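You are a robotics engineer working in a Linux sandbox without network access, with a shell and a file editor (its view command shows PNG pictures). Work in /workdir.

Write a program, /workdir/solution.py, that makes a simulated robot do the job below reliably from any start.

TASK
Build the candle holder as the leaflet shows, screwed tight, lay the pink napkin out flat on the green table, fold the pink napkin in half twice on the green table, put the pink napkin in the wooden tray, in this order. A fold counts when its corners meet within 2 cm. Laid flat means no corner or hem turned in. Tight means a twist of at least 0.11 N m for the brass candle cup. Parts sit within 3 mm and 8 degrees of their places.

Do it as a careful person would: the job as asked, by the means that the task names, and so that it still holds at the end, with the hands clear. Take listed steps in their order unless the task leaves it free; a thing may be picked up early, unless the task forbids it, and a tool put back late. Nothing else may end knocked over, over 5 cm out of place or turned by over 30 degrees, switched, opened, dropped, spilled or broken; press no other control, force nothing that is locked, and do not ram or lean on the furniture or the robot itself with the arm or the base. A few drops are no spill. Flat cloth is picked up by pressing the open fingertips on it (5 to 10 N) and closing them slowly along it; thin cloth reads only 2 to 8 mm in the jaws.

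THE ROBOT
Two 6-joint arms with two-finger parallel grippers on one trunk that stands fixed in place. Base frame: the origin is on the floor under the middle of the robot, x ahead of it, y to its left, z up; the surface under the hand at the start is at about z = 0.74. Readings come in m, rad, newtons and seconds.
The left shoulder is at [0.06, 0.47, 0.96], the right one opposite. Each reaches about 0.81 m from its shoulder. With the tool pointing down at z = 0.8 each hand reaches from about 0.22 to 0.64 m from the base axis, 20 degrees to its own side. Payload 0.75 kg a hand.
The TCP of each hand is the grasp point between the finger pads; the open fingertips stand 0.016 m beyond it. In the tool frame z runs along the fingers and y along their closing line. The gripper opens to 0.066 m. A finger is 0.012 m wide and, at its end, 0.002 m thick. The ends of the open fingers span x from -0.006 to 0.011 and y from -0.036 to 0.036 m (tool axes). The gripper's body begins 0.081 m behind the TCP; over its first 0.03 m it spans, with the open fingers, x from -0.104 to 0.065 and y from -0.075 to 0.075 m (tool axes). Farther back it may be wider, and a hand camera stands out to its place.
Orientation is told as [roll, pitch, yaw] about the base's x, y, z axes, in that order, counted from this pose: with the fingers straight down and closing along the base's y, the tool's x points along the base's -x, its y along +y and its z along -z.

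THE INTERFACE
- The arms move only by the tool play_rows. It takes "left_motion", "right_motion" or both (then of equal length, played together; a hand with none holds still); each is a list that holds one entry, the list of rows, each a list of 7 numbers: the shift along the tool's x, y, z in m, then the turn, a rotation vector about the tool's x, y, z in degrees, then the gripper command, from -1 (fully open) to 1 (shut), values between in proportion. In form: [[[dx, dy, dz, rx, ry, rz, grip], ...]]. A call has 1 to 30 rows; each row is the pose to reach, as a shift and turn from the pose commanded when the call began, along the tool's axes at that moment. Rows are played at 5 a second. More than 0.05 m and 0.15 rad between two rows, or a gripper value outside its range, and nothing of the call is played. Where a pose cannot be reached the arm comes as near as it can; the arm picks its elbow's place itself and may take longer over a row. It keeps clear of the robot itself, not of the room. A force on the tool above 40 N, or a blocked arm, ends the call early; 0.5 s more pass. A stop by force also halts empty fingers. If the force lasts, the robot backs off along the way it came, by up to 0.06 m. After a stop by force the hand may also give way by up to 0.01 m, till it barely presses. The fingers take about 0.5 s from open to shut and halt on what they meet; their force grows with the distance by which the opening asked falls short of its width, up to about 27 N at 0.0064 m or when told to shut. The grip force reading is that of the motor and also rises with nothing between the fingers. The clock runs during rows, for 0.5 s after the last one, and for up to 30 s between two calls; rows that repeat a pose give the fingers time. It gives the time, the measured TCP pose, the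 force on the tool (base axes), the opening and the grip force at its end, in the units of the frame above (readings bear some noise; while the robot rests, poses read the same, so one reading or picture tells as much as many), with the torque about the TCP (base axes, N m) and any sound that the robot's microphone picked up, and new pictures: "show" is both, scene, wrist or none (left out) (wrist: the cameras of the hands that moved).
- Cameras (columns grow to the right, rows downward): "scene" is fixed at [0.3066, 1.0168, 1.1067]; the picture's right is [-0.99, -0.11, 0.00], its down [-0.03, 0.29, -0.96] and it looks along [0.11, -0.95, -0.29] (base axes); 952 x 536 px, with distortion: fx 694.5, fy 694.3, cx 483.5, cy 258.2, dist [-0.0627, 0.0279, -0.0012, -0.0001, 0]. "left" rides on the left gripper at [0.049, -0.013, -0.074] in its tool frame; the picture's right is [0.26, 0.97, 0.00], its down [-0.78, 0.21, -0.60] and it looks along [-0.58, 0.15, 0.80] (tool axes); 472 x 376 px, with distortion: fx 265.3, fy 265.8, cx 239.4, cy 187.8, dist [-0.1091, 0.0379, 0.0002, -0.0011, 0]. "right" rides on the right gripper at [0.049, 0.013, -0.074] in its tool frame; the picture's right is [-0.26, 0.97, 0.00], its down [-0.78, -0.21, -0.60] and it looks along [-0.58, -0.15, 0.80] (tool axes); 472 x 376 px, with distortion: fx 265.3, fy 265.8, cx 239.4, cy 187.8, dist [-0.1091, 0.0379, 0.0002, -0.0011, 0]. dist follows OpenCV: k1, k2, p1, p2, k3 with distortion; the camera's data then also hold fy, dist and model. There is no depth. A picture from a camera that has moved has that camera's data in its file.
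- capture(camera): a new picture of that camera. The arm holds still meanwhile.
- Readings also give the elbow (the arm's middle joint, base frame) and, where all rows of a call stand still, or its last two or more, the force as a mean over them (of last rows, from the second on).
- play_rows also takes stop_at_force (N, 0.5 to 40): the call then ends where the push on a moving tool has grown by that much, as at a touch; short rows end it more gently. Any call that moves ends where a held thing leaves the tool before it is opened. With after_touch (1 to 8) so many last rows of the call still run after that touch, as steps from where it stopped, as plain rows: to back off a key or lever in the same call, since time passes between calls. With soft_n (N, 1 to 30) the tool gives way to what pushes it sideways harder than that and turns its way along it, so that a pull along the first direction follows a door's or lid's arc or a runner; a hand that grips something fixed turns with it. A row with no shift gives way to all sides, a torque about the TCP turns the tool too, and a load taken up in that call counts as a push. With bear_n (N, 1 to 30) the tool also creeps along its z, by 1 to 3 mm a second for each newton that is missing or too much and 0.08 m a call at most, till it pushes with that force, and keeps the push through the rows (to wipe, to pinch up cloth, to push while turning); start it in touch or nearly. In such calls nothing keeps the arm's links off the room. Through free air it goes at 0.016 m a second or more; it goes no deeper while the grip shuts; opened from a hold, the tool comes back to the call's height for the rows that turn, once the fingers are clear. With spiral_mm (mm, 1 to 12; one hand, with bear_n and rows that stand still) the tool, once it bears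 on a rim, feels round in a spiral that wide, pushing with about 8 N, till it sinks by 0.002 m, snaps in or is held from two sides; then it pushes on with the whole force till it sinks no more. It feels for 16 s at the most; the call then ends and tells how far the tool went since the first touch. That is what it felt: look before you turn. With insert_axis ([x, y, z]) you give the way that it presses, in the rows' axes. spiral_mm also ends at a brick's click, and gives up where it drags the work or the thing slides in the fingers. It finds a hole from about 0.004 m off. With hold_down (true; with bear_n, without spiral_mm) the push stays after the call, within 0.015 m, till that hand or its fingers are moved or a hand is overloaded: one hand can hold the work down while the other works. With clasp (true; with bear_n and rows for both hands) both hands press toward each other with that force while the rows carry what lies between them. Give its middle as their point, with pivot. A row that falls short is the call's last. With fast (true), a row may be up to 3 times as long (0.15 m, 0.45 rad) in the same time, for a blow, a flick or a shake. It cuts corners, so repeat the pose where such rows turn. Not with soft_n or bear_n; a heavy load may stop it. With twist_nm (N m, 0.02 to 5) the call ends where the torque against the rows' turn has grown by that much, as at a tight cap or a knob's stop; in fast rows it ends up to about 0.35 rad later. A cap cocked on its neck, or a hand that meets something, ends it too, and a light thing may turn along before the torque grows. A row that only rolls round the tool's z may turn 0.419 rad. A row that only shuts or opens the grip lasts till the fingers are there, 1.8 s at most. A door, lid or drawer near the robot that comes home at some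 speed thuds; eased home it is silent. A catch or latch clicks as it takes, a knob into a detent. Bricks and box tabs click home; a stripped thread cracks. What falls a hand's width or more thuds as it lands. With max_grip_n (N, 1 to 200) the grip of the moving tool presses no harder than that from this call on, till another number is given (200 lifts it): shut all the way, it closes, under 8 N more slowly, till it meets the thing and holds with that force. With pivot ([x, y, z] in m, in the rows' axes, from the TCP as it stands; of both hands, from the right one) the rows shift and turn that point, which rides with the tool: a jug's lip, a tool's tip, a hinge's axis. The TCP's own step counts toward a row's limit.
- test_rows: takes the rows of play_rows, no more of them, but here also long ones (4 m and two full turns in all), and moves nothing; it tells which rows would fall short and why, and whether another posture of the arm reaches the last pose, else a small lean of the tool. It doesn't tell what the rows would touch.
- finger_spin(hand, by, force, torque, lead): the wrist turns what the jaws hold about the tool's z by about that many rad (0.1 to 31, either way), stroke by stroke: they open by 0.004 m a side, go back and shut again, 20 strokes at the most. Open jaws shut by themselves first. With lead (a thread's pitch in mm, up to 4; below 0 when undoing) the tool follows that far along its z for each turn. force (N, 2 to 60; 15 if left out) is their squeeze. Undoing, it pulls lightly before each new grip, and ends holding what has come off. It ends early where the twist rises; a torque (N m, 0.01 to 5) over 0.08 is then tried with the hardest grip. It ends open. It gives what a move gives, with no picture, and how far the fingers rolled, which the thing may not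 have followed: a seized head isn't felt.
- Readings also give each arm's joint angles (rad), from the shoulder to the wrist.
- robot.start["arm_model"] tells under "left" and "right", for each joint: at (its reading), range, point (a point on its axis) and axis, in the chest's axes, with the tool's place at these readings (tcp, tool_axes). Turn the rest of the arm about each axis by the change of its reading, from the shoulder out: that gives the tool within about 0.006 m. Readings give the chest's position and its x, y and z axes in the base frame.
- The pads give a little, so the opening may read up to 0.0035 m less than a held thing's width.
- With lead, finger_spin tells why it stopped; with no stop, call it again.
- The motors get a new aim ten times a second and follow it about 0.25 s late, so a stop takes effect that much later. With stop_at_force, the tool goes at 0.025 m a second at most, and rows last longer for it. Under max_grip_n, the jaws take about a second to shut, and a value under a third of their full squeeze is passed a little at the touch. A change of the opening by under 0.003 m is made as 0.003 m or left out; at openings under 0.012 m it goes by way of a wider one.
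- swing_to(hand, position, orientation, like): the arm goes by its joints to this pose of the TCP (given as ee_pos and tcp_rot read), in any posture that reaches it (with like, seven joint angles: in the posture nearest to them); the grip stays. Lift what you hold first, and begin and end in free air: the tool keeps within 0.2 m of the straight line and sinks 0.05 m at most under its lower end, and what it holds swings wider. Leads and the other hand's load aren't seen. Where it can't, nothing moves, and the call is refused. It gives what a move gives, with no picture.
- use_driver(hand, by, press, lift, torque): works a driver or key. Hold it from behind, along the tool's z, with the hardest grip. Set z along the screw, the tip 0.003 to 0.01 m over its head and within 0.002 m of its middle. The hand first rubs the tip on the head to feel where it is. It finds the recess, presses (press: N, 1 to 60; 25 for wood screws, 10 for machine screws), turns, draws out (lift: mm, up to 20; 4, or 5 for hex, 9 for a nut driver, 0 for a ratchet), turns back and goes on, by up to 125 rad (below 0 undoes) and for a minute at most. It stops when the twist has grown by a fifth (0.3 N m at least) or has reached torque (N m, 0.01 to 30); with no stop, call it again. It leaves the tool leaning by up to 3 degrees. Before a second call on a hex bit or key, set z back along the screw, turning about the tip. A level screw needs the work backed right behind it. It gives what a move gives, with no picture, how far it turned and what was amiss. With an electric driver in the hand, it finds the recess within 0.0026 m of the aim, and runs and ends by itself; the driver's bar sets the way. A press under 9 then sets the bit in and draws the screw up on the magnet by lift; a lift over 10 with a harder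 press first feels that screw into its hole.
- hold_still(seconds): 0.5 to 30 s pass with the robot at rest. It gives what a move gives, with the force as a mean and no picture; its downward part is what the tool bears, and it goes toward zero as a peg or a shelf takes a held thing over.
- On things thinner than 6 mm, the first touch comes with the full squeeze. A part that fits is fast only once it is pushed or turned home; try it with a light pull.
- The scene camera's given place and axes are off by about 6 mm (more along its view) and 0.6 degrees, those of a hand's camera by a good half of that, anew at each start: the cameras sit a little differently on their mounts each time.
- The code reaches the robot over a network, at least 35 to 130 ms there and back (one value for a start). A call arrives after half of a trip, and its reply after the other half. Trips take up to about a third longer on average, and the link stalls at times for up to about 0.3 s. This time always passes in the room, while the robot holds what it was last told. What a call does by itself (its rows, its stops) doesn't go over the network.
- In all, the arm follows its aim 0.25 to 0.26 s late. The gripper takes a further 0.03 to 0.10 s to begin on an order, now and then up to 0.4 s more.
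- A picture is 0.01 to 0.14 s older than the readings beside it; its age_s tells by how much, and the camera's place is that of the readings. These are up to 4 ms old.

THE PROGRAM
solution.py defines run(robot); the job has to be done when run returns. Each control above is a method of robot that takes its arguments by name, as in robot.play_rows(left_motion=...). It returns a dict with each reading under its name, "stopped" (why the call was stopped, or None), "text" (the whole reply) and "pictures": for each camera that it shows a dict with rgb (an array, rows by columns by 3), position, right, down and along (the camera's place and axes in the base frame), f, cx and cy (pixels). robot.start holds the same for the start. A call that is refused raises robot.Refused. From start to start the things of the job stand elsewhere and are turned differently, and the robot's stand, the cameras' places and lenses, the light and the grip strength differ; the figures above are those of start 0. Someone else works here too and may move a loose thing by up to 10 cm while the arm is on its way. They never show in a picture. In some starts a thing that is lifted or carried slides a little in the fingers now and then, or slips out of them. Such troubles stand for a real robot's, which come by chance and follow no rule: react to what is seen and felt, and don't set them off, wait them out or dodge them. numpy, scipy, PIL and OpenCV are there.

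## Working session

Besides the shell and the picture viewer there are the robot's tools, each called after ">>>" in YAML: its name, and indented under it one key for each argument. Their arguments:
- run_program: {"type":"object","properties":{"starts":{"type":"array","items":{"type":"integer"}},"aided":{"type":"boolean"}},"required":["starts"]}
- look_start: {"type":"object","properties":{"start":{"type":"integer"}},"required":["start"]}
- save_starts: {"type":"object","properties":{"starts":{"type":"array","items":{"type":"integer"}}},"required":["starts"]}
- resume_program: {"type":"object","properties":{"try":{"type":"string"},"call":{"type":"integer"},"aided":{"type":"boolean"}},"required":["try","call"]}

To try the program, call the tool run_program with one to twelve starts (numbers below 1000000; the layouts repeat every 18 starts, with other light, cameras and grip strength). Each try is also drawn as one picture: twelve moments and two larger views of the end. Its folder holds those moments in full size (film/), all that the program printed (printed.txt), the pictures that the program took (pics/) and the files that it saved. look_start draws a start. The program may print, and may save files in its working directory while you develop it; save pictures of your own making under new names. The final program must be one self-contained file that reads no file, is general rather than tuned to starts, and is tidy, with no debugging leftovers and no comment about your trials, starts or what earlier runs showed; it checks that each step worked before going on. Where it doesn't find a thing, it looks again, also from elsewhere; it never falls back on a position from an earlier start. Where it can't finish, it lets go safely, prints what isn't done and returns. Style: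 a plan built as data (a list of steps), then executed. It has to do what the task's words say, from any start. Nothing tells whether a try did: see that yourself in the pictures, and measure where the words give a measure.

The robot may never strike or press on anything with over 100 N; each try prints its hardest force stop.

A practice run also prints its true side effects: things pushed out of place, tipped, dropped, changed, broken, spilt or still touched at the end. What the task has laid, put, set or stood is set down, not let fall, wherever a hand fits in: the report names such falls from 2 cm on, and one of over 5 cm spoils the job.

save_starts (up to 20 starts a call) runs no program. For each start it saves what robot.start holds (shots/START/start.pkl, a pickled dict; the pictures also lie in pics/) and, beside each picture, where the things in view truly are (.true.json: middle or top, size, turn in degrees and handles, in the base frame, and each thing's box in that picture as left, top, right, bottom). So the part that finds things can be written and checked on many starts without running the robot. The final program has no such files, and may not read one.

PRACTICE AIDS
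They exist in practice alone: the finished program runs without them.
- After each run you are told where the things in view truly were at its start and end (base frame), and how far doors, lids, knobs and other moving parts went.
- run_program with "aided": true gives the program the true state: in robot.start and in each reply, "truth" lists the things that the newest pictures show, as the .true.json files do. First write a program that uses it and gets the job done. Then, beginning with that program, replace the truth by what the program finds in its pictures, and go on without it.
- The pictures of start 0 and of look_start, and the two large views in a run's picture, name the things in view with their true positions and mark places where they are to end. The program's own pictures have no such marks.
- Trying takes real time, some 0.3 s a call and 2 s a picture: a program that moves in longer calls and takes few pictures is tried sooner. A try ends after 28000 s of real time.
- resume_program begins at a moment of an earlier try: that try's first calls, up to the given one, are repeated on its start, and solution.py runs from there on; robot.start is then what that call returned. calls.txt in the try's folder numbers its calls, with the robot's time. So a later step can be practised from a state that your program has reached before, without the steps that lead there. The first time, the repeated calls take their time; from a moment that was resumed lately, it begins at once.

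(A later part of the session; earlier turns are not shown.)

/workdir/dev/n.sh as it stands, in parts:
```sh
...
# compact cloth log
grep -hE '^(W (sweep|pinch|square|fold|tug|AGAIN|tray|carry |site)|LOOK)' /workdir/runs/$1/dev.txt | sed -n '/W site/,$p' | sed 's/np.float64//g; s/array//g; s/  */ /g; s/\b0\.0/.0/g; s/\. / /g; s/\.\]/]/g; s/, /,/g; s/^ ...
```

```bash
cd /workdir; cat dev/r1.py; for s in 40 29 1; do echo == $s; grep -E '^(W STEP|LOOK|W carry kind|W tray|W fold|W NOT|W AGAIN)' runs/047_start$s/dev.txt | sed -n '/fold the napkin in half$/,$p' | cut -c1-260; done; sed -n '/^LOOK 44/,/^LOOK 61/p' runs/047_start69/dev.txt | cut -c1-230
```

```text
"""LOOK after each step name, with true corner gaps"""
import sys,re,glob,ast,numpy as np,itertools
for b in sys.argv[1].split(','):
  for d in sorted(glob.glob(f'/workdir/runs/{b}_start*'),key=lambda s:int(s.split('start')[1])):
    step=None
    try: lines=open(d+'/dev.txt').read().split('\n')
    except: continue
    for l in lines:
        if l.startswith('W STEP'): step=l[7:]
        if l.startswith('LOOK') and step and re.search(sys.argv[2],step) and '[[' in l:
            c=np.array(ast.literal_eval(l[l.index('[['):]))
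            g=sorted(np.linalg.norm(a[:2]-b_[:2]) for a,b_ in itertools.combinations(c,2))
            print(d.split('/')[-1],step[-10:],l[5:l.index('[[')].replace('.]',']').replace('. ',' '),'gaps',np.round(g).astype(int),'z',c[:,2])
== 40
W STEP fold the napkin in half
W fold (array([0.3947, 0.0512]), -0.0025890459782851316) (array([0.395, 0.07 ]), 0.18000000000000002) 0.286 [[-0.0, -0.0, -0.0, -0.0, -0.0, -0.0, -0.0], [-0.0, -0.0, -0.0, -0.0, -0.0, -0.0, -0.0]] [0.4, 0.55]
LOOK 65 rt 308 area 0.494 [158. 317. 152. 307.] [345. 351.] [161. 329.] [6. 2. 2. 9.] True 0.5 0.755 [[455, 240, 10], [511, -73, 3], [512, -75, 2], [454, 240, 1]]
W STEP fold the napkin in half again
W fold (array([0.3972, 0.0703]), -1.384611888734042) (array([0.4375, 0.02  ]), -1.0) 0.118 [[0.1, 0.1, 0.1, 0.1, 0.1, 0.1, 0.1], [0.2, 0.2, 0.2, 0.2, 0.2, 0.2, 0.2]] [0.7, 0.4]
LOOK 97 rt 587 area 0.257 [164. 149. 152. 154.] [211. 227.] [173. 165.] [10. 10.  1.  5.] True 0.26 0.774 [[544, -11, 1], [553, -14, 5], [553, -10, 4], [545, -20, 1]]
W STEP find the tray
W tray (array([ 0.513 , -0.2683]), -0.23002854178477664) (array([ 0.5111, -0.2698]), -0.23182604236252563) [0.514, -0.271, 0.754]
W STEP put the napkin in the tray
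W carry kind -3.44 [(2.46, -1.02), (3.24, -1.02)]
W AGAIN the fingers have not got the napkin
W STEP put the napkin in the tray
LOOK 116 rt 770 area 0.25 [156. 156. 149. 155.] [215. 221.] [168. 162.] [2. 9. 1. 2.] True 0.26 0.759 [[538, -10, 1], [544, -15, 5], [545, -11, 5], [538, -19, 1]]
W carry kind -3.52 [(3.34, -1.02), (4.13, -1.02)]
LOOK 140 rt 963 area 0.239 [161. 159. 157. 136.] [216. 217.] [165. 163.] [7. 7. 1. 5.] True 0.24 0.777 [[463, -185, 6], [464, -185, 10], [464, -186, 9], [467, -180, 8]]
== 29
W STEP fold the napkin in half
W fold (array([0.4043, 0.0236]), 0.011498678449899602) (array([0.395, 0.07 ]), 0.18000000000000002) 0.286 [[-0.0, -0.0, -0.0, -0.0, -0.0, -0.0, -0.0], [-0.0, -0.0, -0.0, -0.0, -0.0, -0.0, -0.0]] [0.4, 0.55]
LOOK 76 rt 325 area 0.497 [157. 313. 155. 304.] [345. 347.] [167. 323.] [5. 4. 2. 8.] True 0.51 0.751 [[454, 246, 2], [508, -69, 8], [505, -71, 9], [455, 240, 1]]
W STEP fold the napkin in half again
W fold (array([0.392 , 0.0752]), -1.396060968063104) (array([0.4375, 0.036 ]), -0.9) 0.118 [[0.2, 0.2, 0.2, 0.2, 0.2, 0.2, 0.2], [-0.5, -0.4, -0.4, -0.4, -0.4, -0.4, -0.4]] [0.7, 0.55]
LOOK 108 rt 668 area 0.249 [163. 155. 151. 152.] [217. 221.] [166. 158.] [1. 2. 3. 6.] True 0.27 0.763 [[553, 23, 1], [556, 18, 7], [557, 15, 6], [555, 21, 2]]
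W STEP find the tray
W tray (array([ 0.4195, -0.3534]), 0.06797713689000212) (array([ 0.418 , -0.3531]), 0.06506698425357484) [0.422, -0.355, 0.754]
W STEP put the napkin in the tray
W carry kind -3.28 [(2.5, -0.72), (2.92, -2.29)]
LOOK 135 rt 916 area 0.255 [155. 158. 153. 161.] [218. 226.] [174. 168.] [17.  5.  6.  1.] True 0.26 0.775 [[379, -253, 6], [388, -264, 10], [392, -252, 16], [380, -253, 7]]
== 1
W STEP fold the napkin in half
W fold (array([0.4543, 0.0014]), 0.0023515358216041893) (array([0.395, 0.054]), 0.08000000000000002) 0.286 [[-0.0, -0.0, -0.0, -0.0, -0.0, -0.0, -0.0], [-0.0, -0.0, -0.0, -0.0, -0.0, -0.0, -0.0]] [0.55, 0.55]
LOOK 86 rt 382 area 0.506 [158. 314. 154. 311.] [347. 351.] [164. 328.] [5. 7. 2. 8.] True 0.51 0.754 [[460, 225, 11], [494, -93, 2], [491, -101, 1], [462, 224, 1]]
W STEP fold the napkin in half again
W fold (array([0.3956, 0.0555]), -1.491200009483582) (array([0.4375, 0.036 ]), -0.9) 0.118 [[0.1, 0.1, 0.1, 0.1, 0.1, 0.1, 0.2], [0.2, 0.2, 0.2, 0.2, 0.2, 0.2, 0.2]] [0.7, 0.4]
LOOK 118 rt 737 area 0.26 [168. 145. 160. 152.] [228. 213.] [174. 170.] [ 3.  7. 16.  6.] True 0.28 0.769 [[540, 25, 1], [550, 46, 3], [552, 19, 3], [549, 25, 3]]
W STEP find the tray
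W tray (array([ 0.4772, -0.3317]), 0.022267544998533777) (array([ 0.4747, -0.3305]), 0.02044663565092192) [0.477, -0.329, 0.754]
W STEP put the napkin in the tray
W carry kind -3.21 [(2.39, -0.76), (3.17, -0.76)]
LOOK 145 rt 931 area 0.285 [160. 162. 152. 166.] [222. 231.] [181. 182.] [ 4.  3. 17. 13.] True 0.27 0.774 [[426, -219, 28], [439, -245, 9], [450, -226, 13], [424, -220, 34]]
LOOK 44 rt 243 area 0.33 [280.  91. 232. 162.] [233. 327.] [331. 158.] [11. 15.  4. 68.] True 0.27 0.79 [[523, -35, 9], [512, -68, 1], [385, -169, 2], [298, -161, 0]]
W sweep 1 317 0 -0.27 3.1 [ 0.4871 -0.0585] [ 0.4458 -0.2057]
  [45] t=82.2 rt=249 play_rows  l:14 [0.4391, 0.1501, 0.9714] F[-5.4, 5.1, -0.5] Tz-0.13 w0.066 r:14 [0.4165, -0.2195, 0.9872] F[10.1, 5.5, 1.4] Tz0.11 w0.066 
  [46] t=85.5 rt=253 play_rows  l:13 [0.4305, 0.0036, 0.9128] F[-7.0, 8.7, 1.0] Tz-0.13 w0.066 r:13 [0.3847, -0.2462, 0.9208] F[8.1, 4.2, -0.6] Tz0.06 w0.066 
  [47] t=87.2 rt=255 play_rows  l:5 [0.4768, -0.0521, 0.7758] F[-11.2, 11.5, 4.0] Tz0.01 w0.05 r:5 [0.4475, -0.2063, 0.7909] F[-8.2, -3.8, 1.7] Tz-0.05 w0.05 
  [48] t=88.4 rt=258 play_rows  l:3 [0.4752, -0.0511, 0.756] F[-9.3, 9.9, 3.9] Tz0.01 w0.05 r:3 [0.4524, -0.2033, 0.7845] F[-5.3, -3.2, 23.4] Tz0.06 w0.0486 
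  [49] t=89.6 rt=262 play_rows  l:4 [0.4746, -0.0519, 0.7497] F[2.0, -2.3, -2.0] Tz0.02 w0.05 r:4 [0.4536, -0.2027, 0.7847] F[0.6, 1.3, 1.3] Tz0.01 w0.0499 stopped in row 3 (right hand): the force on the tool passed its limit at 4
  [50] t=93.2 rt=277 play_rows {'max_grip_n': 12} l:9 [0.4741, -0.0509, 0.7492] F[-4.9, 5.8, -0.4] Tz0.0 w0.0141 r:9 [0.4535, -0.2024, 0.785] F[1.2, 1.4, 0.8] Tz-0.03 w0.0128 
  [51] t=94.8 rt=283 play_rows {'max_grip_n': 8} l:3 [0.4752, -0.0514, 0.75] F[2.9, -3.1, -3.0] Tz0.05 w0.0 r:3 [0.4538, -0.2028, 0.7849] F[0.7, 1.0, -0.5] Tz0.01 w0.0 
  [52] t=96.3 rt=289 play_rows  l:4 [0.4769, -0.0528, 0.7555] F[11.0, -11.5, -7.6] Tz0.05 w0.0 r:4 [0.447, -0.2068, 0.7639] F[5.6, 3.9, -4.3] Tz0.0 w0.0 
  [53] t=97.5 rt=290 play_rows {'max_grip_n': 4} l:3 [0.4769, -0.0528, 0.7557] F[10.2, -11.3, -6.6] Tz0.12 w0.0 r:3 [0.4472, -0.2067, 0.7644] F[6.4, 3.8, -5.0] Tz0.0 w0.0 
W pinch [-2, 1] [0.0141, 0.0128] [0.0, 0.0]
  [54] t=98.7 rt=294 play_rows {'max_grip_n': 12} l:2 [0.4727, -0.0492, 0.7478] F[1.2, -1.2, 3.9] Tz-0.05 w0.0 r:2 [0.4457, -0.208, 0.7625] F[1.4, 2.0, 7.8] Tz-0.05 w0.0 
  [55] t=101.1 rt=305 play_rows  l:8 [0.4708, -0.0509, 0.748] F[-4.7, 4.2, 5.4] Tz0.0 w0.0536 r:8 [0.4459, -0.2097, 0.7626] F[-5.1, -3.3, 5.6] Tz-0.02 w0.0535 
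  [56] t=102.3 rt=312 play_rows  l:3 [0.4692, -0.0501, 0.7951] F[13.0, -13.3, -5.2] Tz-0.01 w0.0538 r:3 [0.4452, -0.2101, 0.812] F[-0.1, 1.1, -4.6] Tz-0.07 w0.0544 
  [57] t=104.1 rt=314 play_rows  l:5 [0.4248, 0.0077, 0.9032] F[9.0, -9.9, -3.2] Tz0.11 w0.0538 r:5 [0.3857, -0.2504, 0.9241] F[7.5, 6.1, -0.6] Tz-0.04 w0.0544 
W AGAIN the fingers have not got the napkin
W STEP lay the napkin out flat
  [58] t=107.7 rt=318 play_rows  l:14 [0.3809, 0.0682, 0.9743] F[6.2, -7.2, -1.8] Tz0.13 w0.0658 r:14 [0.358, -0.3085, 0.9914] F[6.8, 3.2, 0.1] Tz-0.1 w0.066 
  [59] t=111.0 rt=322 play_rows  l:13 [0.3551, 0.1204, 1.0475] F[1.3, -1.1, -3.5] Tz0.12 w0.0658 r:13 [0.3534, -0.3565, 1.0592] F[0.2, 1.3, -3.6] Tz-0.12 w0.066 
  [60] capture left
  [61] capture right
LOOK 61 rt 324 area 0.249 [277. 136. 189.  88.] [274. 234.] [311. 122.] [ 3.  5. 86. 28.] True 0.28 0.792 [[543, -37, 5], [515, -67, 1], [389, -161, 2], [303, -152, 0]]
```

```bash
cd /workdir; cat src/50_parts_seeing.py src/40_seeing.py
```

```text
# --------------------------------------------------------------------------------------------
# Seeing the parts of the candle holder
# --------------------------------------------------------------------------------------------

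def is_red(tint):
    return (tint[..., 0] > 0.68) & (tint[..., 1] > -0.25)


def is_teal(tint):
    return (tint[..., 0] < -0.12) & (tint[..., 1] < 0.15)


def is_brass(tint):
    return (tint[..., 1] < -0.3) & (tint[..., 0] + tint[..., 1] < -0.13)


def is_birch(tint):
    return near_colour(tint, (0.25, -0.2), (0.36, -0.33), 0.08)


@dataclasses.dataclass(eq=False)
class Part:
    """A round part of the holder."""

    name: str
    radius: float
    height: float
    seat: float         # the height of its underside in the finished holder
    width: float        # where it is held
    gap: float          # of the fingers as they go round it
    ledge: float        # the height of what the fingertips then come down on
    hold: float         # and their height as they hold it
    colour: object      # the test for its colour
    shown: list         # rings (height, inner radius, outer radius) that show this colour
    bare: list          # and rings that do not
    profile: list = ()  # heights and radii, if it can fall over

    @property
    def patch(self):
        """A looser shape that fits the part whether it stands or lies."""
        if not self.profile:
            return self
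        return dataclasses.replace(self, shown=[(self.radius, 0.0, 0.7 * self.radius)],
                                   bare=[(self.radius, self.height / 2 + 0.009, self.height / 2 + 0.02)])


FOOT = Part("birch foot", 0.047, 0.059, 0.0, 0.006, 0.03, 0.024, 0.024,
            is_birch, [(0.024, 0.008, 0.044)], [(0.024, 0.046, 0.058)])
COLLAR = Part("leaf collar", 0.056, 0.012, 0.024, 0.018, 0.028, 0.005, 0.005,
              is_teal, [(0.005, 0.0, 0.042)], [(0.005, 0.044, 0.066)])
RING = Part("berry ring", 0.03, 0.012, 0.036, 0.058, OPENING, 0.0, 0.0,
            is_red, [(0.007, 0.015, 0.029)], [(0.012, 0.0, 0.009), (0.006, 0.03, 0.04)])
DISH = Part("drip dish", 0.027, 0.011, 0.048, 0.054, OPENING, 0.0, 0.0,
            is_brass, [(0.001, 0.008, 0.027), (0.011, 0.012, 0.027)], [(0.006, 0.034, 0.044)])
CUP = Part("candle cup", 0.014, 0.03, 0.05, 0.028, 0.044, 0.0, 0.015,
           is_brass, [(0.001, 0.0, 0.0085), (0.011, 0.0, 0.014), (0.03, 0.008, 0.014)], [(0.016, 0.022, 0.034)],
           [(0.0, 0.008), (0.0099, 0.008), (0.01, 0.014), (0.03, 0.014)])
CANDLE = Part("candle", 0.0105, 0.075, 0.06, 0.021, 0.038, 0.0, 0.032,
              is_red, [(h, 0.0, 0.0105) for h in (0.022, 0.045, 0.067)], [(0.055, 0.014, 0.03)],
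              [(0.0, 0.009), (0.0015, 0.0105), (0.067, 0.0105), (0.072, 0.007), (0.075, 0.002)])
PARTS = [FOOT, COLLAR, RING, DISH, CUP, CANDLE]


def silhouette(view, foot, axis, profile):
    """The pixels that a round thing with this profile covers."""
    first = unit(np.cross(axis, [0.6, 0.48, 0.64]))
    angles = np.linspace(0, 2 * math.pi, 20, endpoint=False)[:, None]
    circle = np.cos(angles) * first + np.sin(angles) * np.cross(axis, first)
    pixels = view.project([foot + height * axis + radius * circle for height, radius in profile])
    mask = np.zeros(view.rgb.shape[:2], np.uint8)
    if pixels.min() > -2000:
        for pair in zip(pixels, pixels[1:]):
            cv2.fillConvexPoly(mask, cv2.convexHull(np.round(16 * np.concatenate(pair)).astype(np.int32)), 1, shift=4)
    return mask > 0


def open_to_view(view, covers, others):
    """The pixels that show no finger, nothing of the covers' colours and none of the other things."""
    hidden = grown(grown(np.any([cover(view.tint) for cover in covers], 0), -2), 4)
    for xy, radius, height in others:
        hidden |= silhouette(view, at(xy), UP, [(0, radius + 0.006), (height + 0.003, radius + 0.006)])
    return view.free & ~hidden


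def over_table(view):
    """The pixels within the outline of the table top."""
    patches = cv2.findContours(grown(is_table(view.tint) & view.free, -3).astype(np.uint8), cv2.RETR_EXTERNAL, cv2.CHAIN_APPROX_SIMPLE)[0]
    mask = np.zeros(view.free.shape, np.uint8)
    if patches:
        cv2.fillConvexPoly(mask, cv2.convexHull(max(patches, key=cv2.contourArea)), 1)
    return mask > 0


def find_part(views, part, centre, half, step=0.001, base=0.0, covers=(is_pink,), others=()):
    """The place within a square where the part most likely stands, and how well it fits there, up to 1.

    Its underside is taken to be at the height base. Things of the colours in covers may hide some of it.
    Others, each with its place, radius and height, are not to be mistaken for it.
    """
    border = round(0.07 / step)
    offsets = step * np.linalg.norm(np.mgrid[-border:border + 1, -border:border + 1], axis=0)
    count = 2 * (round(half / step) + border) + 1
    xy = np.asarray(centre)[:2] + step * (np.stack(np.mgrid[:count, :count], -1) - count // 2)
    clear = [open_to_view(view, covers, others) for view in views]
    masks = {colour: [np.dstack([colour(view.tint) & free, free]).astype(np.float32) for view, free in zip(views, clear)]
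             for colour in (part.colour, is_table)}

    def share(colour, height, inner, outer, unseen):
        points = np.dstack([xy, np.full((count, count), TABLE_Z + base + height)])
        both = sum(view.sample(mask, points) for view, mask in zip(views, masks[colour]))
        ring = np.clip(np.minimum(offsets - inner + (inner == 0), outer - offsets) / step + 0.5, 0, 1)
        coloured, seen = cv2.filter2D(both, -1, ring / ring.sum())[border:-border, border:-border].transpose(2, 0, 1)
        return np.clip(np.maximum(coloured + 0.03 * unseen, 0) / (seen + 0.03), 0, 1)

    fit = (np.prod([share(part.colour, *ring, 0) for ring in part.shown], 0) ** (1 / len(part.shown))
           * np.prod([1 - share(part.colour, *ring, 1) ** 1.5 for ring in part.bare], 0))
    if half > 0.05:
        fit *= np.minimum(4 * share(is_table, -base, 0.05, 0.07, 0), 1)
    best = np.unravel_index(cv2.GaussianBlur(fit, (0, 0), 1).argmax(), fit.shape)
    return xy[border:, border:][best], float(fit[best])


def find_stance(view, part, near, others):
    """How a part that can fall over stands or lies near a place: its middle's place, its axis, and the fit."""
    clear = open_to_view(view, (is_pink,), others) & over_table(view)
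    clear &= silhouette(view, at(near), UP, [(0, 0.06), (part.height, 0.06)])
    coloured = grown(part.colour(view.tint) & clear, 12) & (np.linalg.norm(view.tint[..., :2], axis=-1) > 0.14)
    coloured = grown(grown(coloured & clear, 3), -3)

    def pose(guess, lying):
        axis = np.r_[toward(guess[2] / part.height * 2), 0] if lying else UP
        return (at(guess, part.radius) - axis * part.height / 2 if lying else at(guess)), axis

    def overlap(guess, lying):
        drawn = silhouette(view, *pose(guess, lying), part.profile) & clear
        return np.count_nonzero(drawn & coloured) / max(np.count_nonzero(drawn | coloured), 1)

    def refined(guess, lying):
        fit, ways = overlap(guess, lying), np.r_[np.eye(3)[:2 + lying], -np.eye(3)[:2 + lying]]
        for step in (0.012, 0.006, 0.003, 0.0015, 0.0007, 0.0003):
            while (best := max((overlap(guess + step * way, lying), k) for k, way in enumerate(ways)))[0] > fit:
                fit, guess = best[0], guess + step * ways[best[1]]
        return guess[:2], pose(guess, lying)[1], fit

    stances = [refined(np.r_[near, angle * part.height / 2], True) for angle in np.arange(8) * math.pi / 4]
    return max(stances + [refined(np.r_[near, 0], False)], key=lambda stance: stance[2])


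def find_leaflet(spots):
    """A box round the leaflet's board, from the spots that lie in one sloping plane; or None."""
    spots = spots[(np.abs(spots - [0.72, 0.22, 0.89]) < [0.25, 0.45, 0.135]).all(1)]
    if len(spots) < 20:
        return None
    a, b, c = spots[np.random.default_rng(0).integers(len(spots), size=(3, 400))]
    normals = unit(np.cross(b - a, c - a))
    on = (np.abs(spots @ normals.T - dot(normals, a)) < 0.005) & (np.abs(normals[:, 0]) > 0.6)
    board = spots[on[:, on.sum(0).argmax()]]
    if len(board) < 20:
        return None
    normal = np.linalg.svd(board - board.mean(0), full_matrices=False)[2][2]
    level = unit(np.cross(UP, normal))
    axes = np.stack([level, np.cross(normal, level), normal], 1)
    low, high = (board @ axes).min(0), (board @ axes).max(0)
    return Box(axes @ (low + high) / 2, axes, np.maximum((high - low) / 2 + [0.015, 0.06, 0], [0.21, 0.16, 0]))


TRAY = 0.235            # its sides, outside
TRAY_RIM = 0.028        # heights of its rim and its floor
TRAY_FLOOR = 0.005


def is_wood(tint):
    return near_colour(tint, (0.3, -0.12), (0.52, -0.28), 0.1) & (tint[..., 2] < -0.3)


def find_tray(views, centre):
    """The tray's centre and heading, if all of it shows near a place; else None."""
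    top = Map(views, centre, 0.32, TRAY_RIM, 0.002)
    wood = grown(grown(grown(top.anywhere(is_wood) & ~top.anywhere(is_table), 2), -10), 8)
    if wood.any():
        centre, angle, sizes = fit_rectangle(top.outline(wood))
        if np.abs(sizes - TRAY).max() < 0.025:
            return centre, angle
    return None


class Room:
    """What stands where on the table."""

    def __init__(self, views, spots):
        self.map = Map(views, (0.5, 0.05), 0.6, step=0.004)
        self.leaflet = find_leaflet(spots)
        self.tray = find_tray(views, (0.5, -0.32))
        self.edge = cv2.convexHull(self.map.outline(grown(grown(self.map.anywhere(is_table), -3), 3)).astype(np.float32))
        self.places, self.built = {}, []
        for part in PARTS:
            self.places[part] = find_part(views, part, (0.48, 0.25), 0.36, 0.003, others=self.others(part))[0]
        bare = self.map.anywhere(is_table)
        for part, xy in self.places.items():
            bare |= np.linalg.norm(self.map.xy - xy, axis=-1) < part.radius + 0.012
        self.space = cv2.distanceTransform(grown(grown(bare, 2), -2).astype(np.uint8), cv2.DIST_L2, 5) * self.map.step

    def things(self, but=None):
        """The place, radius and height of each loose part and of the holder as far as it is built."""
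        things = [(self.places[part], part.radius, part.height) for part in PARTS if part not in self.built + [but]]
        if but not in self.built:
            things += [(self.places[FOOT], part.radius, part.seat + part.height) for part in self.built]
        return things

    def others(self, part):
        """The place, radius and height of the things that a part could be mistaken for."""
        alike = [other for other in self.places if other.colour is part.colour and other is not part]
        return [(self.places[FOOT], other.radius, other.seat + other.height) if other in self.built
                else (self.places[other], other.radius, other.height) for other in alike]

    def boxes(self, but=None):
        """Boxes round all that the hands must keep off."""
        boxes = [slab(xy, 0, (0.9 * radius, 0.9 * radius), height) for xy, radius, height in self.things(but)]
        if self.tray:
            boxes.append(slab(*self.tray, (TRAY / 2, TRAY / 2), TRAY_RIM))
        return boxes + [self.leaflet] * (self.leaflet is not None)

    def clearance(self, centre, angle, half):
        """The room round a rectangle on the table, up to the nearest thing and up to the table's edge."""
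        corners = centre + np.array([(1, 1), (1, -1), (-1, 1), (-1, -1)]) * half @ turn(UP * angle)[:2, :2].T
        return (min(slab(centre, angle, half, 0.02).gap(box) for box in self.boxes()),
                min(cv2.pointPolygonTest(self.edge, tuple(corner), True) for corner in corners))

    def free_spots(self, arm, part, radius, liking):
        """The spots in easy reach, with this much room round them, that a function of places likes best."""
        xy = self.map.xy[::3, ::3][self.space[::3, ::3] > radius + 0.012]
        far = np.linalg.norm(xy - arm.shoulder[:2], axis=1)
        room = np.where((far > 0.27) & (far < 0.53) & (xy[:, 0] > 0.29), 0.03, 0)
        for place, own, _ in self.things(part):
            room = np.minimum(room, np.linalg.norm(xy - place, axis=1) - own - radius)
        if self.leaflet:
            above = np.c_[xy, np.full(len(xy), TABLE_Z + 0.16)]
            room = np.minimum(room, Box(above, np.eye(3), (0.115, 0.115, 0.04)).gap(self.leaflet))
        order = np.argsort(np.maximum(far - 0.46, 0) - liking(xy) - 3 * room)
        if not (room > 0.008).any():
            raise Failed("there is no room for the " + part.name)
        return xy[order[room[order] > 0.008][:60]]


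# --------------------------------------------------------------------------------------------
# Seeing: colours, and the table top from above
# --------------------------------------------------------------------------------------------

def log_colour(rgb):
    """Red over green, blue over green and brightness, as logarithms."""
    logs = np.log(cv2.GaussianBlur(rgb.astype(np.float32), (0, 0), 0.6) + 4)
    return np.stack([logs[..., 0] - logs[..., 1], logs[..., 2] - logs[..., 1], logs.mean(2)], -1)


def table_colour(views):
    """The log colour of the green table, as the camera of these views renders it."""
    modes = []
    for view in views:
        colours = log_colour(view.rgb)[view.free]
        colours = colours[(colours[:, :2].sum(1) < -0.04) & (colours[:, 2] > np.percentile(colours[:, 2], 30))]
        if len(colours) > 5000:
            counts, reds, blues = np.histogram2d(colours[:, 0], colours[:, 1], 100, [[-0.5, 0.5]] * 2)
            i, j = np.unravel_index(cv2.GaussianBlur(counts, (0, 0), 1.5).argmax(), counts.shape)
            near = np.linalg.norm(colours[:, :2] - [reds[i] + 0.005, blues[j] + 0.005], axis=1) < 0.04
            modes.append(np.median(colours[near], 0))
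    if not modes:
        raise Failed("the green table is not in view")
    return np.median(modes, 0).astype(np.float32)


def near_colour(tint, first, last, within):
    """Which pixels lie within this distance of the stretch of hues from first to last."""
    line = np.subtract(last, first)
    share = np.clip((tint[..., :2] - first) @ line / max(line @ line, 1e-9), 0, 1)
    return np.linalg.norm(tint[..., :2] - first - share[..., None] * line, axis=-1) < within


def is_table(tint):
    return near_colour(tint, (0, 0), (0.02, 0), 0.07) & (tint[..., 2] > -0.9)


def is_pink(tint):
    return near_colour(tint, (0.38, 0.16), (0.5, 0.19), 0.065)


def is_cloth(tint):
    return near_colour(tint, (0.15, 0.07), (0.52, 0.19), 0.075) & (tint[..., 0] > 0.095) & (tint[..., 2] > -1.2)


def disc(radius):
    return cv2.getStructuringElement(cv2.MORPH_ELLIPSE, (2 * radius + 1,) * 2)


def grown(mask, radius):
    """The mask grown by this many pixels, or shrunk if they are below zero."""
    return (cv2.dilate if radius > 0 else cv2.erode)(mask.astype(np.uint8), disc(abs(radius))) > 0


class Map:
    """A square of a level over the table as seen from above; rows run along x and columns along y."""

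    def __init__(self, views, centre, half, height=0.001, step=0.001):
        self.step, self.origin = step, np.asarray(centre)[:2] - half
        count = round(2 * half / step)
        self.xy = self.origin + step * np.stack(np.mgrid[:count, :count], -1)
        points = np.dstack([self.xy, np.full((count, count), TABLE_Z + height)])
        self.tints = np.array([view.sample(view.tint, points) for view in views])
        self.seen = np.array([view.sample(view.free.astype(np.float32), points) > 0.99 for view in views])
        sharpness = np.array([(view.pos[2] - TABLE_Z) / np.linalg.norm(points - view.pos, axis=-1) ** 3 for view in views])
        self.best = (sharpness * self.seen).argmax(0)
        self.tint = np.take_along_axis(self.tints, self.best[None, ..., None], 0)[0]
        self.known = self.seen.any(0)

    def anywhere(self, test):
        """The pixels that pass a colour test in at least one view."""
        return np.any([test(tint) & seen for tint, seen in zip(self.tints, self.seen)], 0)

    def read(self, image, xy):
        """Values of an image of this map at an array of places."""
        pixels = (np.asarray(xy) - self.origin)[..., ::-1] / self.step
        values = pick(np.asarray(image, np.float32), pixels.reshape(1, -1, 2))
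        return values.reshape(pixels.shape[:-1] + np.shape(image)[2:])

    def outline(self, mask):
        """The places along the rim of the mask's largest patch, counterclockwise, one step apart."""
        contours = cv2.findContours(mask.astype(np.uint8), cv2.RETR_EXTERNAL, cv2.CHAIN_APPROX_NONE)[0]
        rim = self.origin + self.step * max(contours, key=cv2.contourArea)[:, 0, ::-1]
        if cv2.contourArea(rim.astype(np.float32), True) < 0:
            rim = rim[::-1]
        rim = sum(np.roll(rim, k, 0) for k in range(-2, 3)) / 5
        rim = np.r_[rim, rim[:1]]
        way = np.r_[0, np.cumsum(np.linalg.norm(np.diff(rim, axis=0), axis=1))]
        return np.stack([np.interp(np.arange(0, way[-1], self.step), way, rim[:, k]) for k in (0, 1)], 1)
```

```bash
cd /workdir; cat src/30_calibration.py; cat dev/fake.py dev/z0.py
```

```text
# --------------------------------------------------------------------------------------------
# Calibration: the errors of the joint readings and camera mounts, from views of the room
# --------------------------------------------------------------------------------------------

# Edges of the end of an open finger, in tool axes: its back, its end and its inner side.
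FINGER_EDGES = np.array([[[0.0105, 0.0412, 0.004], [0.0077, 0.0374, TIP]],
                         [[0.0077, 0.033, TIP], [-0.0016, 0.033, TIP]],
                         [[-0.0016, 0.033, TIP], [-0.0088, 0.035, -0.004]]])


def pick(image, pixels):
    """Values of an image at a 2-D array of fractional pixels."""
    pixels = np.asarray(pixels, np.float32)
    return cv2.remap(image, pixels[..., 0], pixels[..., 1], cv2.INTER_LINEAR, borderMode=cv2.BORDER_REPLICATE)


def find_edges(image, pixels, normals, reach):
    """How far along each normal the image rises most steeply, and by how much it rises there."""
    steps = np.arange(-reach, reach + 0.01, 0.25)
    line = pixels[:, None] + normals[:, None] * steps[:, None]
    rise = np.maximum(pick(image, line + normals[:, None]) - pick(image, line - normals[:, None]), 0)
    near = np.abs(steps - steps[rise.argmax(1)][:, None]) <= 1.5
    weight = near * np.maximum(rise - rise.max(1, keepdims=True) / 2, 0) + 1e-9
    return (weight * steps).sum(1) / weight.sum(1), rise.max(1)


def fit_mount(views):
    """The camera's shift on its mount, from where the open fingertips stand in these views."""
    view = views[0]
    image = np.percentile([v.rgb.max(2) for v in views], 75, axis=0).astype(np.float32)
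    tcp, tool = view.joints[2:]
    share = np.linspace(0.2, 0.8, 9)[:, None]
    edges = np.array([(a + share * (b - a)) * [1, side, 1] for side in (-1, 1) for a, b in FINGER_EDGES])
    view.pos, view.rot = view.told

    def outline(shift):
        return view.project(tcp + (edges - shift) @ tool.T)

    along = np.diff(outline(np.zeros(3))[:, [0, -1]], axis=1)[:, 0]
    normals = np.repeat([unit(across(d)) * side for d, side in zip(along, [-1] * 3 + [1] * 3)], 9, axis=0)
    soft = np.log(cv2.GaussianBlur(image, (0, 0), 1) + 10)

    def contrast(shift):
        pixels = outline(shift).reshape(1, -1, 2)
        return (pick(soft, pixels + 3 * normals) - pick(soft, pixels - 3 * normals)).mean()

    grid = np.arange(-0.012, 0.012, 0.001)
    shift = max((np.array([x, y, z]) for x in grid for y in grid for z in (-0.005, 0, 0.005)), key=contrast)
    for reach in (6, 4, 3, 2, 2):
        pixels = outline(shift).reshape(-1, 2)
        miss = find_edges(image, pixels, normals, reach)[0]
        slope = np.array([((outline(shift + d).reshape(-1, 2) - pixels) * normals).sum(1) for d in np.eye(3) * 1e-4]).T
        weight = 1 / np.sqrt(1 + (3 * miss / reach) ** 2)
        shift = shift + 1e-4 * np.linalg.lstsq(slope * weight[:, None], miss * weight, rcond=None)[0]
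    view.place()
    return shift


def finger_mask(view, margin=2):
    """The pixels that the fingers cover."""
    tcp, tool = view.joints[2:]
    mask = np.zeros(view.rgb.shape[:2], np.uint8)
    for side in (-1, 1):
        tip = (FINGER_EDGES.reshape(-1, 3) - [0, (OPENING - view.width) / 2, 0]) * [1, side, 1] - view.arm.mount[:3]
        local = (tcp + tip @ tool.T - view.told[0]) @ view.told[1]
        pixels = cv2.projectPoints(local, np.zeros(3), np.zeros(3), view.matrix, view.dist)[0][:, 0]
        ends = [pixels[a] + 600 * unit(pixels[a] - pixels[b]) for a, b in ((0, 1), (5, 4))]
        outline = np.r_[[ends[0]], pixels, [ends[1]], [ends[0] + ends[1] - pixels[2]]]
        cv2.fillPoly(mask, [np.round(outline).astype(np.int32)], 1)
    return cv2.dilate(mask, np.ones((2 * margin + 1,) * 2, np.uint8)) > 0


def find_features(view):
    """Rays (camera axes) and descriptors of the distinct spots in a view."""
    grey = cv2.resize(cv2.cvtColor(view.rgb, cv2.COLOR_RGB2GRAY), None, fx=2, fy=2, interpolation=cv2.INTER_CUBIC)
    free = cv2.resize((~finger_mask(view, 8)).astype(np.uint8), None, fx=2, fy=2)
    spots, looks = cv2.SIFT_create(contrastThreshold=0.015).detectAndCompute(grey, free)
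    keep = [k for k, spot in enumerate(spots) if spot.size > 3.5]
    if len(keep) < 10:
        return np.zeros((0, 3)), np.zeros((0, 128), np.float32)
    pixels = (np.array([spots[k].pt for k in keep]) + 0.25) / 2 - 0.5
    return view.local_rays(pixels), np.sqrt(looks[keep] / looks[keep].sum(1, keepdims=True))


def match_features(view_a, found_a, view_b, found_b):
    """Index pairs of features that look alike and can be the same spot on or over the table."""
    if min(len(found_a[0]), len(found_b[0])) < 10:
        return []
    alike = found_a[1] @ found_b[1].T
    a, b = np.arange(len(alike)), alike.argmax(1)
    gaps = np.sqrt(np.maximum(2 - 2 * np.partition(alike, -2, axis=1)[:, -2:], 0))
    keep = (alike.argmax(0)[b] == a) & (gaps[:, 1] < 0.78 * gaps[:, 0])
    a, b = a[keep], b[keep]
    rays_a, rays_b = found_a[0][a] @ view_a.rot.T, found_b[0][b] @ view_b.rot.T
    keep = np.zeros(len(a), bool)
    for z in TABLE_Z + np.arange(-0.01, 0.26, 0.02):
        far_a, far_b = (z - view_a.pos[2]) / rays_a[:, 2], (z - view_b.pos[2]) / rays_b[:, 2]
        apart = view_a.pos + far_a[:, None] * rays_a - view_b.pos - far_b[:, None] * rays_b
        keep |= (far_a > 0) & (far_b > 0) & (far_a < 0.8) & (np.linalg.norm(apart, axis=1) < 0.04 + 0.06 * far_a)
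    a, b = a[keep], b[keep]
    if len(a) < 10:
        return []
    flat_a, flat_b = (found[0][k, :2] / found[0][k, 2:] for found, k in ((found_a, a), (found_b, b)))
    agree = cv2.findEssentialMat(flat_a, flat_b, np.eye(3), cv2.RANSAC, 0.999, 0.003)[1]
    if agree is None or agree.sum() < 10:
        return []
    return list(zip(a[agree[:, 0] > 0], b[agree[:, 0] > 0]))


def find_tracks(views):
    """Spots seen in three views or more, each as a list of (view number, ray in camera axes)."""
    found = [find_features(view) for view in views]
    parent = {}

    def root(node):
        while parent.setdefault(node, node) != node:
            node = parent[node]
        return node

    for i in range(len(views)):
        for j in range(i):
            for a, b in match_features(views[i], found[i], views[j], found[j]):
                parent[root((i, a))] = root((j, b))
    groups = {}
    for node in list(parent):
        groups.setdefault(root(node), []).append(node)
    return [[(i, found[i][0][k]) for i, k in group] for group in groups.values()
            if len({i for i, _ in group}) == len(group) >= 3]


def cross_matrices(v):
    return np.cross(np.eye(3), v[:, None, :])


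def adjust(views, tracks, arms):
    """Bundle adjustment of the arms' joint offsets and camera mounts.

    Each view may also lie a little off by itself, for the play in the gears. Returns the
    spots, the share of sightings that fit, and how unsure each arm's worst offset still is.
    """
    count = len(views)
    seen_in = np.array([i for track in tracks for i, _ in track])
    spot_of = np.array([k for k, track in enumerate(tracks) for _ in track])
    rays = np.array([ray for track in tracks for _, ray in track])
    focal = views[0].matrix[0, 0]
    own = [slice(12 * arms.index(view.arm), 12 * arms.index(view.arm) + 12) for view in views]
    play = [slice(12 * len(arms) + 6 * i, 12 * len(arms) + 6 * i + 6) for i in range(count)]
    spread = np.r_[np.tile([0.04, 0.012, 0.012, 0.06, 0.04, 0.05] + [0.0003] * 3 + [0.004] * 3, len(arms)),
                   np.tile([0.0005] * 3 + [0.0018] * 3, count)]
    expected = np.r_[np.concatenate([np.r_[np.zeros(6), arm.mount[:3], np.zeros(3)] for arm in arms]), np.zeros(6 * count)]
    x, weight = expected.copy(), np.ones(len(rays))

    def summed(values, index, size):
        total = np.zeros((size, *values.shape[1:]))
        np.add.at(total, index, values)
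        return total

    for step in range(14):
        places, turns, slope = np.zeros((count, 3)), np.zeros((count, 3, 3)), np.zeros((count, 6, len(x)))
        for i, view in enumerate(views):
            pos, rot = view.placed(*x[own[i]].reshape(2, 6))
            axes, points, tcp, tool = view.joints
            hinges = np.r_[points, np.tile(tcp + TIP * tool[:, 2], (3, 1))]
            twists = np.c_[np.cross(np.r_[axes, tool.T], pos - hinges), np.r_[axes, tool.T]].T
            places[i], turns[i] = pos + x[play[i]][:3], turn(x[play[i]][3:]) @ rot
            slope[i, :, own[i]] = np.c_[twists[:, :6], np.eye(6, 3) @ tool, twists[:, 6:]]
            slope[i, :, play[i]] = np.eye(6)
        slope = slope.reshape(6 * count, -1)
        sight = np.einsum("nij,nj->ni", turns[seen_in], rays)
        sideways = np.eye(3) - sight[:, :, None] * sight[:, None, :]
        far = np.ones(len(rays))
        for _ in range(2):
            scaled = sideways * (weight / far ** 2)[:, None, None]
            pull = summed(np.einsum("nij,nj->ni", scaled, places[seen_in]), spot_of, len(tracks))
            spots = np.linalg.solve(summed(scaled, spot_of, len(tracks)) + 1e-7 * np.eye(3), pull[..., None])[..., 0]
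            line = spots[spot_of] - places[seen_in]
            far = np.maximum(np.linalg.norm(line, axis=1), 0.05)
        line = line / far[:, None]
        miss = (line - sight) * focal
        error = np.linalg.norm(miss, axis=1)
        weight = 1 / (1 + (error / max(0.5, 8 * 0.6 ** step)) ** 2)
        by_spot = (np.eye(3) - line[:, :, None] * line[:, None, :]) * (focal / far)[:, None, None]
        by_view = np.concatenate([-by_spot, cross_matrices(sight) * focal], 2)
        trust = 4 * weight[:, None, None]
        view_t, spot_t = trust * by_view.transpose(0, 2, 1), trust * by_spot.transpose(0, 2, 1)
        link = np.zeros((count, 6, len(tracks), 3))
        link[seen_in, :, spot_of, :] = view_t @ by_spot
        give = np.linalg.inv(summed(spot_t @ by_spot, spot_of, len(tracks)) + np.eye(3))
        passed = np.einsum("aitj,tjk->aitk", link, give).reshape(6 * count, -1)
        stiff = -passed @ link.reshape(6 * count, -1).T
        for i, block in enumerate(summed(view_t @ by_view, seen_in, count)):
            stiff[6 * i:6 * i + 6, 6 * i:6 * i + 6] += block
        push = (summed(view_t @ miss[..., None], seen_in, count).ravel()
                - passed @ summed(spot_t @ miss[..., None], spot_of, len(tracks)).ravel())
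        stiff = slope.T @ stiff @ slope + np.diag(spread ** -2)
        x = x - np.linalg.solve(stiff, slope.T @ push + (x - expected) / spread ** 2)
    unsure = np.sqrt(np.diag(np.linalg.inv(stiff)))
    for k, arm in enumerate(arms):
        arm.offsets, arm.mount = x[12 * k:12 * k + 12].reshape(2, 6)
    for view in views:
        view.place()
    good = summed((error > 1.0).astype(float), spot_of, len(tracks)) == 0
    return spots[good], float((error < 1.0).mean()), [unsure[12 * k + 1:12 * k + 6].max() for k in range(len(arms))]


# Poses for the first look round: x, y (mirrored for the right hand), height, yaw and lean.
SURVEY = [((0.28, 0.27, 0.30, 0.0, 0.0), (0.28, 0.27, 0.30, -0.2, 0.0)),
          ((0.30, 0.47, 0.27, -0.5, 0.0), (0.36, 0.42, 0.27, -1.0, 0.0)),
          ((0.46, 0.46, 0.20, -1.2, 0.0), (0.48, 0.33, 0.20, -1.3, 0.0)),
          ((0.45, 0.30, 0.17, -0.3, 0.35), None),
          ((0.42, 0.10, 0.17, 0.7, 0.0), None),
          ((0.40, 0.00, 0.18, -0.5, 0.45), None),
          ((0.33, 0.15, 0.23, -0.7, 0.0), None),
          ((0.32, 0.36, 0.26, 0.1, 0.0), (0.33, 0.12, 0.23, -0.7, 0.0)),
          (None, (0.40, 0.00, 0.18, -0.5, 0.45)),
          (None, (0.40, -0.05, 0.20, -0.9, 0.6)),
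          (None, (0.40, 0.10, 0.18, 0.1, 0.0))]


def park_pose(arm):
    return at((0.30, 0.42 * arm.side), 0.27), attitude(-0.2 * arm.side)


def calibrate(body):
    """Look round with both hands and find the errors of their readings. Returns the views and spots."""
    views = []
    for stops in SURVEY:
        goals = {arm: [(at((stop[0], stop[1] * arm.side), stop[2]), attitude(stop[3] * arm.side, stop[4]))]
                 for arm, stop in zip(body.arms, stops) if stop}
        body.move(goals, grip=-1, rest=2)
        views += [body.view(arm) for arm in goals]
    body.move({arm: [park_pose(arm)] for arm in body.arms})
    for arm in body.arms:
        own = [view for view in views if view.arm is arm]
        arm.mount[:3] = fit_mount(own)
        arm.table = table_colour(own)
    spots, share, unsure = adjust(views, find_tracks(views), body.arms)
    return views, spots, share, unsure


"""Dry run: python3 fake.py RUN  -> runs solution.py's run() on a kinematic robot over a flat picture of that run's table."""
import sys, os, shutil
run=sys.argv[1]; key=run.split('_start')[1]
d=f'/workdir/v/fake_start{key}'; shutil.rmtree(d,ignore_errors=True); os.makedirs(d); os.chdir(d)
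if os.environ.get('QUIET'): open('.link','w')
exec(open('/workdir/solution.py').read().replace("def run(robot)","def run_(robot)"))
Lg,B0,V0=logged_views('/workdir/runs/'+run); load_cal(B0,key,V0)
wv=[v for v in V0 if v.arm]
sel=[v for v in wv if str(v.n) in sys.argv[2].split(',')] if len(sys.argv)>2 else wv[-2:]
TOP=Map(sel,(0.45,0.1),0.55); TINT=np.where(TOP.known[...,None],TOP.tint,0).astype(np.float32)
class Fake:
    class Refused(Exception): pass
    def __init__(s):
        s.start=Lg[0][2]; s.b=Body(Replay(s.start)); load_cal(s.b,key); s.r=dict(s.start); s.t=0
        s.cmd={a:a.chain(a.q+a.sag(a.q))[2:] for a in s.b.arms}; s.v0={a:[v for v in wv if v.cam==a.name][0] for a in s.b.arms}
        s.truth=sel[-1].truth; s.slack={a:np.zeros(6) for a in s.b.arms}; s.qc={a:a.q+a.sag(a.q) for a in s.b.arms}
    def put(s,a,pos,rot,grip):
        qc=a.solve(pos,rot,s.qc[a]); p,r=a.chain(qc)[2:]
        if norm(p-pos)>0.003: print('!!! short',a.name,pos,norm(p-pos))
        if (qc<a.limits[:,0]).any() or (qc>a.limits[:,1]).any(): print('!!! limit',a.name,qc)
        if pos[2]<0.9 and (pos[0]<0.215 or hand_box((pos+UP*0.012,rot)).gap(STAND)<-0.02): print('!!! stand',a.name,pos)
        s.slack[a]=np.clip(s.slack[a]+qc-s.qc[a],-1.2*a.STICK,1.2*a.STICK); s.qc[a]=qc
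        q=qc-a.sag(qc)-s.slack[a]; p,r=a.chain(q)[2:]
        low=a.chain(q+a.offsets); low=(low[2]+TIP*low[3][:,2])[2]-TABLE_Z
        if low<0: q=a.solve(p-UP*low,r,q); p,r=a.chain(q)[2:]
        m=r@DOWN.T; j=np.array(s.r[a.name+'_joint angles'],float); j[a.JOINTS]=q
        s.r.update({a.name+'_ee_pos':list(p.round(4)),a.name+'_tcp_rot':[math.atan2(m[2,1],m[2,2]),-math.asin(m[2,0]),math.atan2(m[1,0],m[0,0])],a.name+'_joint angles':list(j),a.name+'_width':round(max((1-grip)/2*OPENING,0.002),4)})
        a.read(s.r)
    def reply(s,**kw):
        return {**s.r,'t':s.t,'stopped':None,'text':'','pictures':{},'truth':list(s.truth.values()),**kw}
    def play_rows(s,**kw):
        M={a:np.array(kw[a.name+'_motion'][0]) for a in s.b.arms if a.name+'_motion' in kw}; n=len(next(iter(M.values())))
        assert 1<=n<=30 and all(len(m)==n for m in M.values())
        for a,m in M.items():
            dd=np.diff(np.r_[np.zeros((1,7)),m],axis=0)
            if np.linalg.norm(dd[:,:3],axis=1).max()>0.05 or (np.linalg.norm(np.radians(dd[:,3:6]),axis=1).max()>0.15 and np.abs(m[:,:5]).max()>0): print('!!! REFUSED',np.linalg.norm(dd[:,:3],axis=1).max(),np.linalg.norm(np.radians(dd[:,3:6]),axis=1).max())
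        c0=dict(s.cmd); worst=9
        for k in range(n):
            for a,m in M.items():
                s.cmd[a]=(c0[a][0]+c0[a][1]@m[k,:3],c0[a][1]@turn(np.radians(m[k,3:6]))); s.put(a,*s.cmd[a],m[k,6])
            worst=min(worst,hand_box(s.b.left.pose).gap(hand_box(s.b.right.pose)))
        if worst<0.005: print('!!! hands gap',worst)
        if 'bear_n' in kw:
            for a,m in M.items():
                s.cmd[a]=(s.cmd[a][0]-UP*min(0.08,a.tip[2]-TABLE_Z+0.008),s.cmd[a][1]); s.put(a,*s.cmd[a],m[-1,6])
        s.t+=0.5+0.2*n
        return s.reply()
    def hold_still(s,seconds): s.t+=seconds; return s.reply()
    def capture(s,camera):
        p=dict([v for v in V0 if v.cam==camera][0].raw)
        if camera!='scene':
            a=s.b.left if camera=='left' else s.b.right; v=s.v0[a]; tcp,tool=v.joints[2:]; pos,rot=a.chain(a.q)[2:]; T=rot@tool.T
            p['position']=pos+T@(v.told[0]-tcp); p['right'],p['down'],p['along']=(T@v.told[1]).T
            w=View(p,a); g=w.ground(np.stack(np.meshgrid(np.arange(w.size[0]),np.arange(w.size[1])),-1).astype(float))
            px=((g[...,:2]-TOP.origin)/TOP.step).astype(np.float32); t=cv2.remap(TINT,px[...,1],px[...,0],cv2.INTER_LINEAR)+a.table
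            gg=t[...,2]-(t[...,0]+t[...,1])/3; im=np.clip(np.exp(np.dstack([gg+t[...,0],gg,gg+t[...,1]]))-4,0,255).astype(np.uint8); im[finger_mask(w,0)]=30; p['rgb']=im
        return s.reply(pictures={camera:p})
run_(Fake())
def run(robot):
    robot=Recorder(robot); body=Body(robot); dev_cal(robot,body)
    views,spots=dev_survey(os.environ['RUN']); room=Room(views,spots); f=Folder(body,room,views); b=Builder(body,room)
    say('W napkin',f.napkin.centre,f.napkin.area/SIDE**2,room.tray)
    body.move({arm:[park_pose(arm)] for arm in body.arms})
    VARIANTS[int(dev_key(robot))]=int(os.environ.get('VAR',0)); dev_clear(body,room,b); f.uncover(); room.built=list(PARTS); room.places={p:np.array([0.4,room.tray[0][1]+0.72]) for p in PARTS}
    f.choose_site(); f.look(); p=f.plan_sweep(); say('W',bool(p)); f.sweep(*p); f.look()
    def shape(c,a,hx,hy):
        n=Napkin.__new__(Napkin); n.quad=c+np.array([(-1,1),(-1,-1),(1,-1),(1,1)])*(hx,hy)@turn(UP*a)[:2,:2].T; n.area=4*hx*hy; n.middle,n.angle,n.sizes=fit_rectangle(n.quad); n.centre=c
        n.rim=np.concatenate([np.linspace(p,q,int(norm(p-q)*1000),endpoint=False) for p,q in zip(n.quad,np.roll(n.quad,-1,0))]); n.corners=[]; n.map=Map.__new__(Map); n.map.step=0.001
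        n.chord=lambda xy,w:(lambda h:(xy-((xy-c)@w+h)*w,xy+(h-(xy-c)@w)*w))(hx if abs(w@toward(a))>0.7 else hy)
        n.is_flat=lambda:True; f.napkin=n; return n
    shape(*f.site,0.15,0.155); f.sweep(*f.plan_sweep()); f.look()
    for ks in ((0,3),(1,2)):
        n=shape(*f.site,0.16,0.16); n.corners=[Corner(n.quad[k],0,0,int(np.linalg.norm(n.rim-n.quad[k],axis=1).argmin())) for k in ks]
        for c in n.corners: c.score=0.8
        f.swept=[FAR]; f.sweep(*f.plan_sweep()); f.look()
    shape(*f.site,0.15,0.155); f.square_up(); f.look(); shape(*f.site,0.16,0.16)
    look=f.look; pf=f.fold; S=[]
    def fold(poses,site,least,*a):
        S.append(site); return pf(poses,site,least,*a)
    globals()['DOUBLED']=0.002
    f.fold=fold; f.look=lambda c=None:(look(),shape(*S[-1],0.08,0.16))[1]; f.fold_once()
    f.look=lambda c=None:(look(),shape(*S[-1],0.08,0.08))[1]; f.fold_again(); f.find_tray()
    try: f.put_in_tray()
    except Again as e: say('W',e)
    import resource; say('W mem',resource.getrusage(0).ru_maxrss/1000)
```

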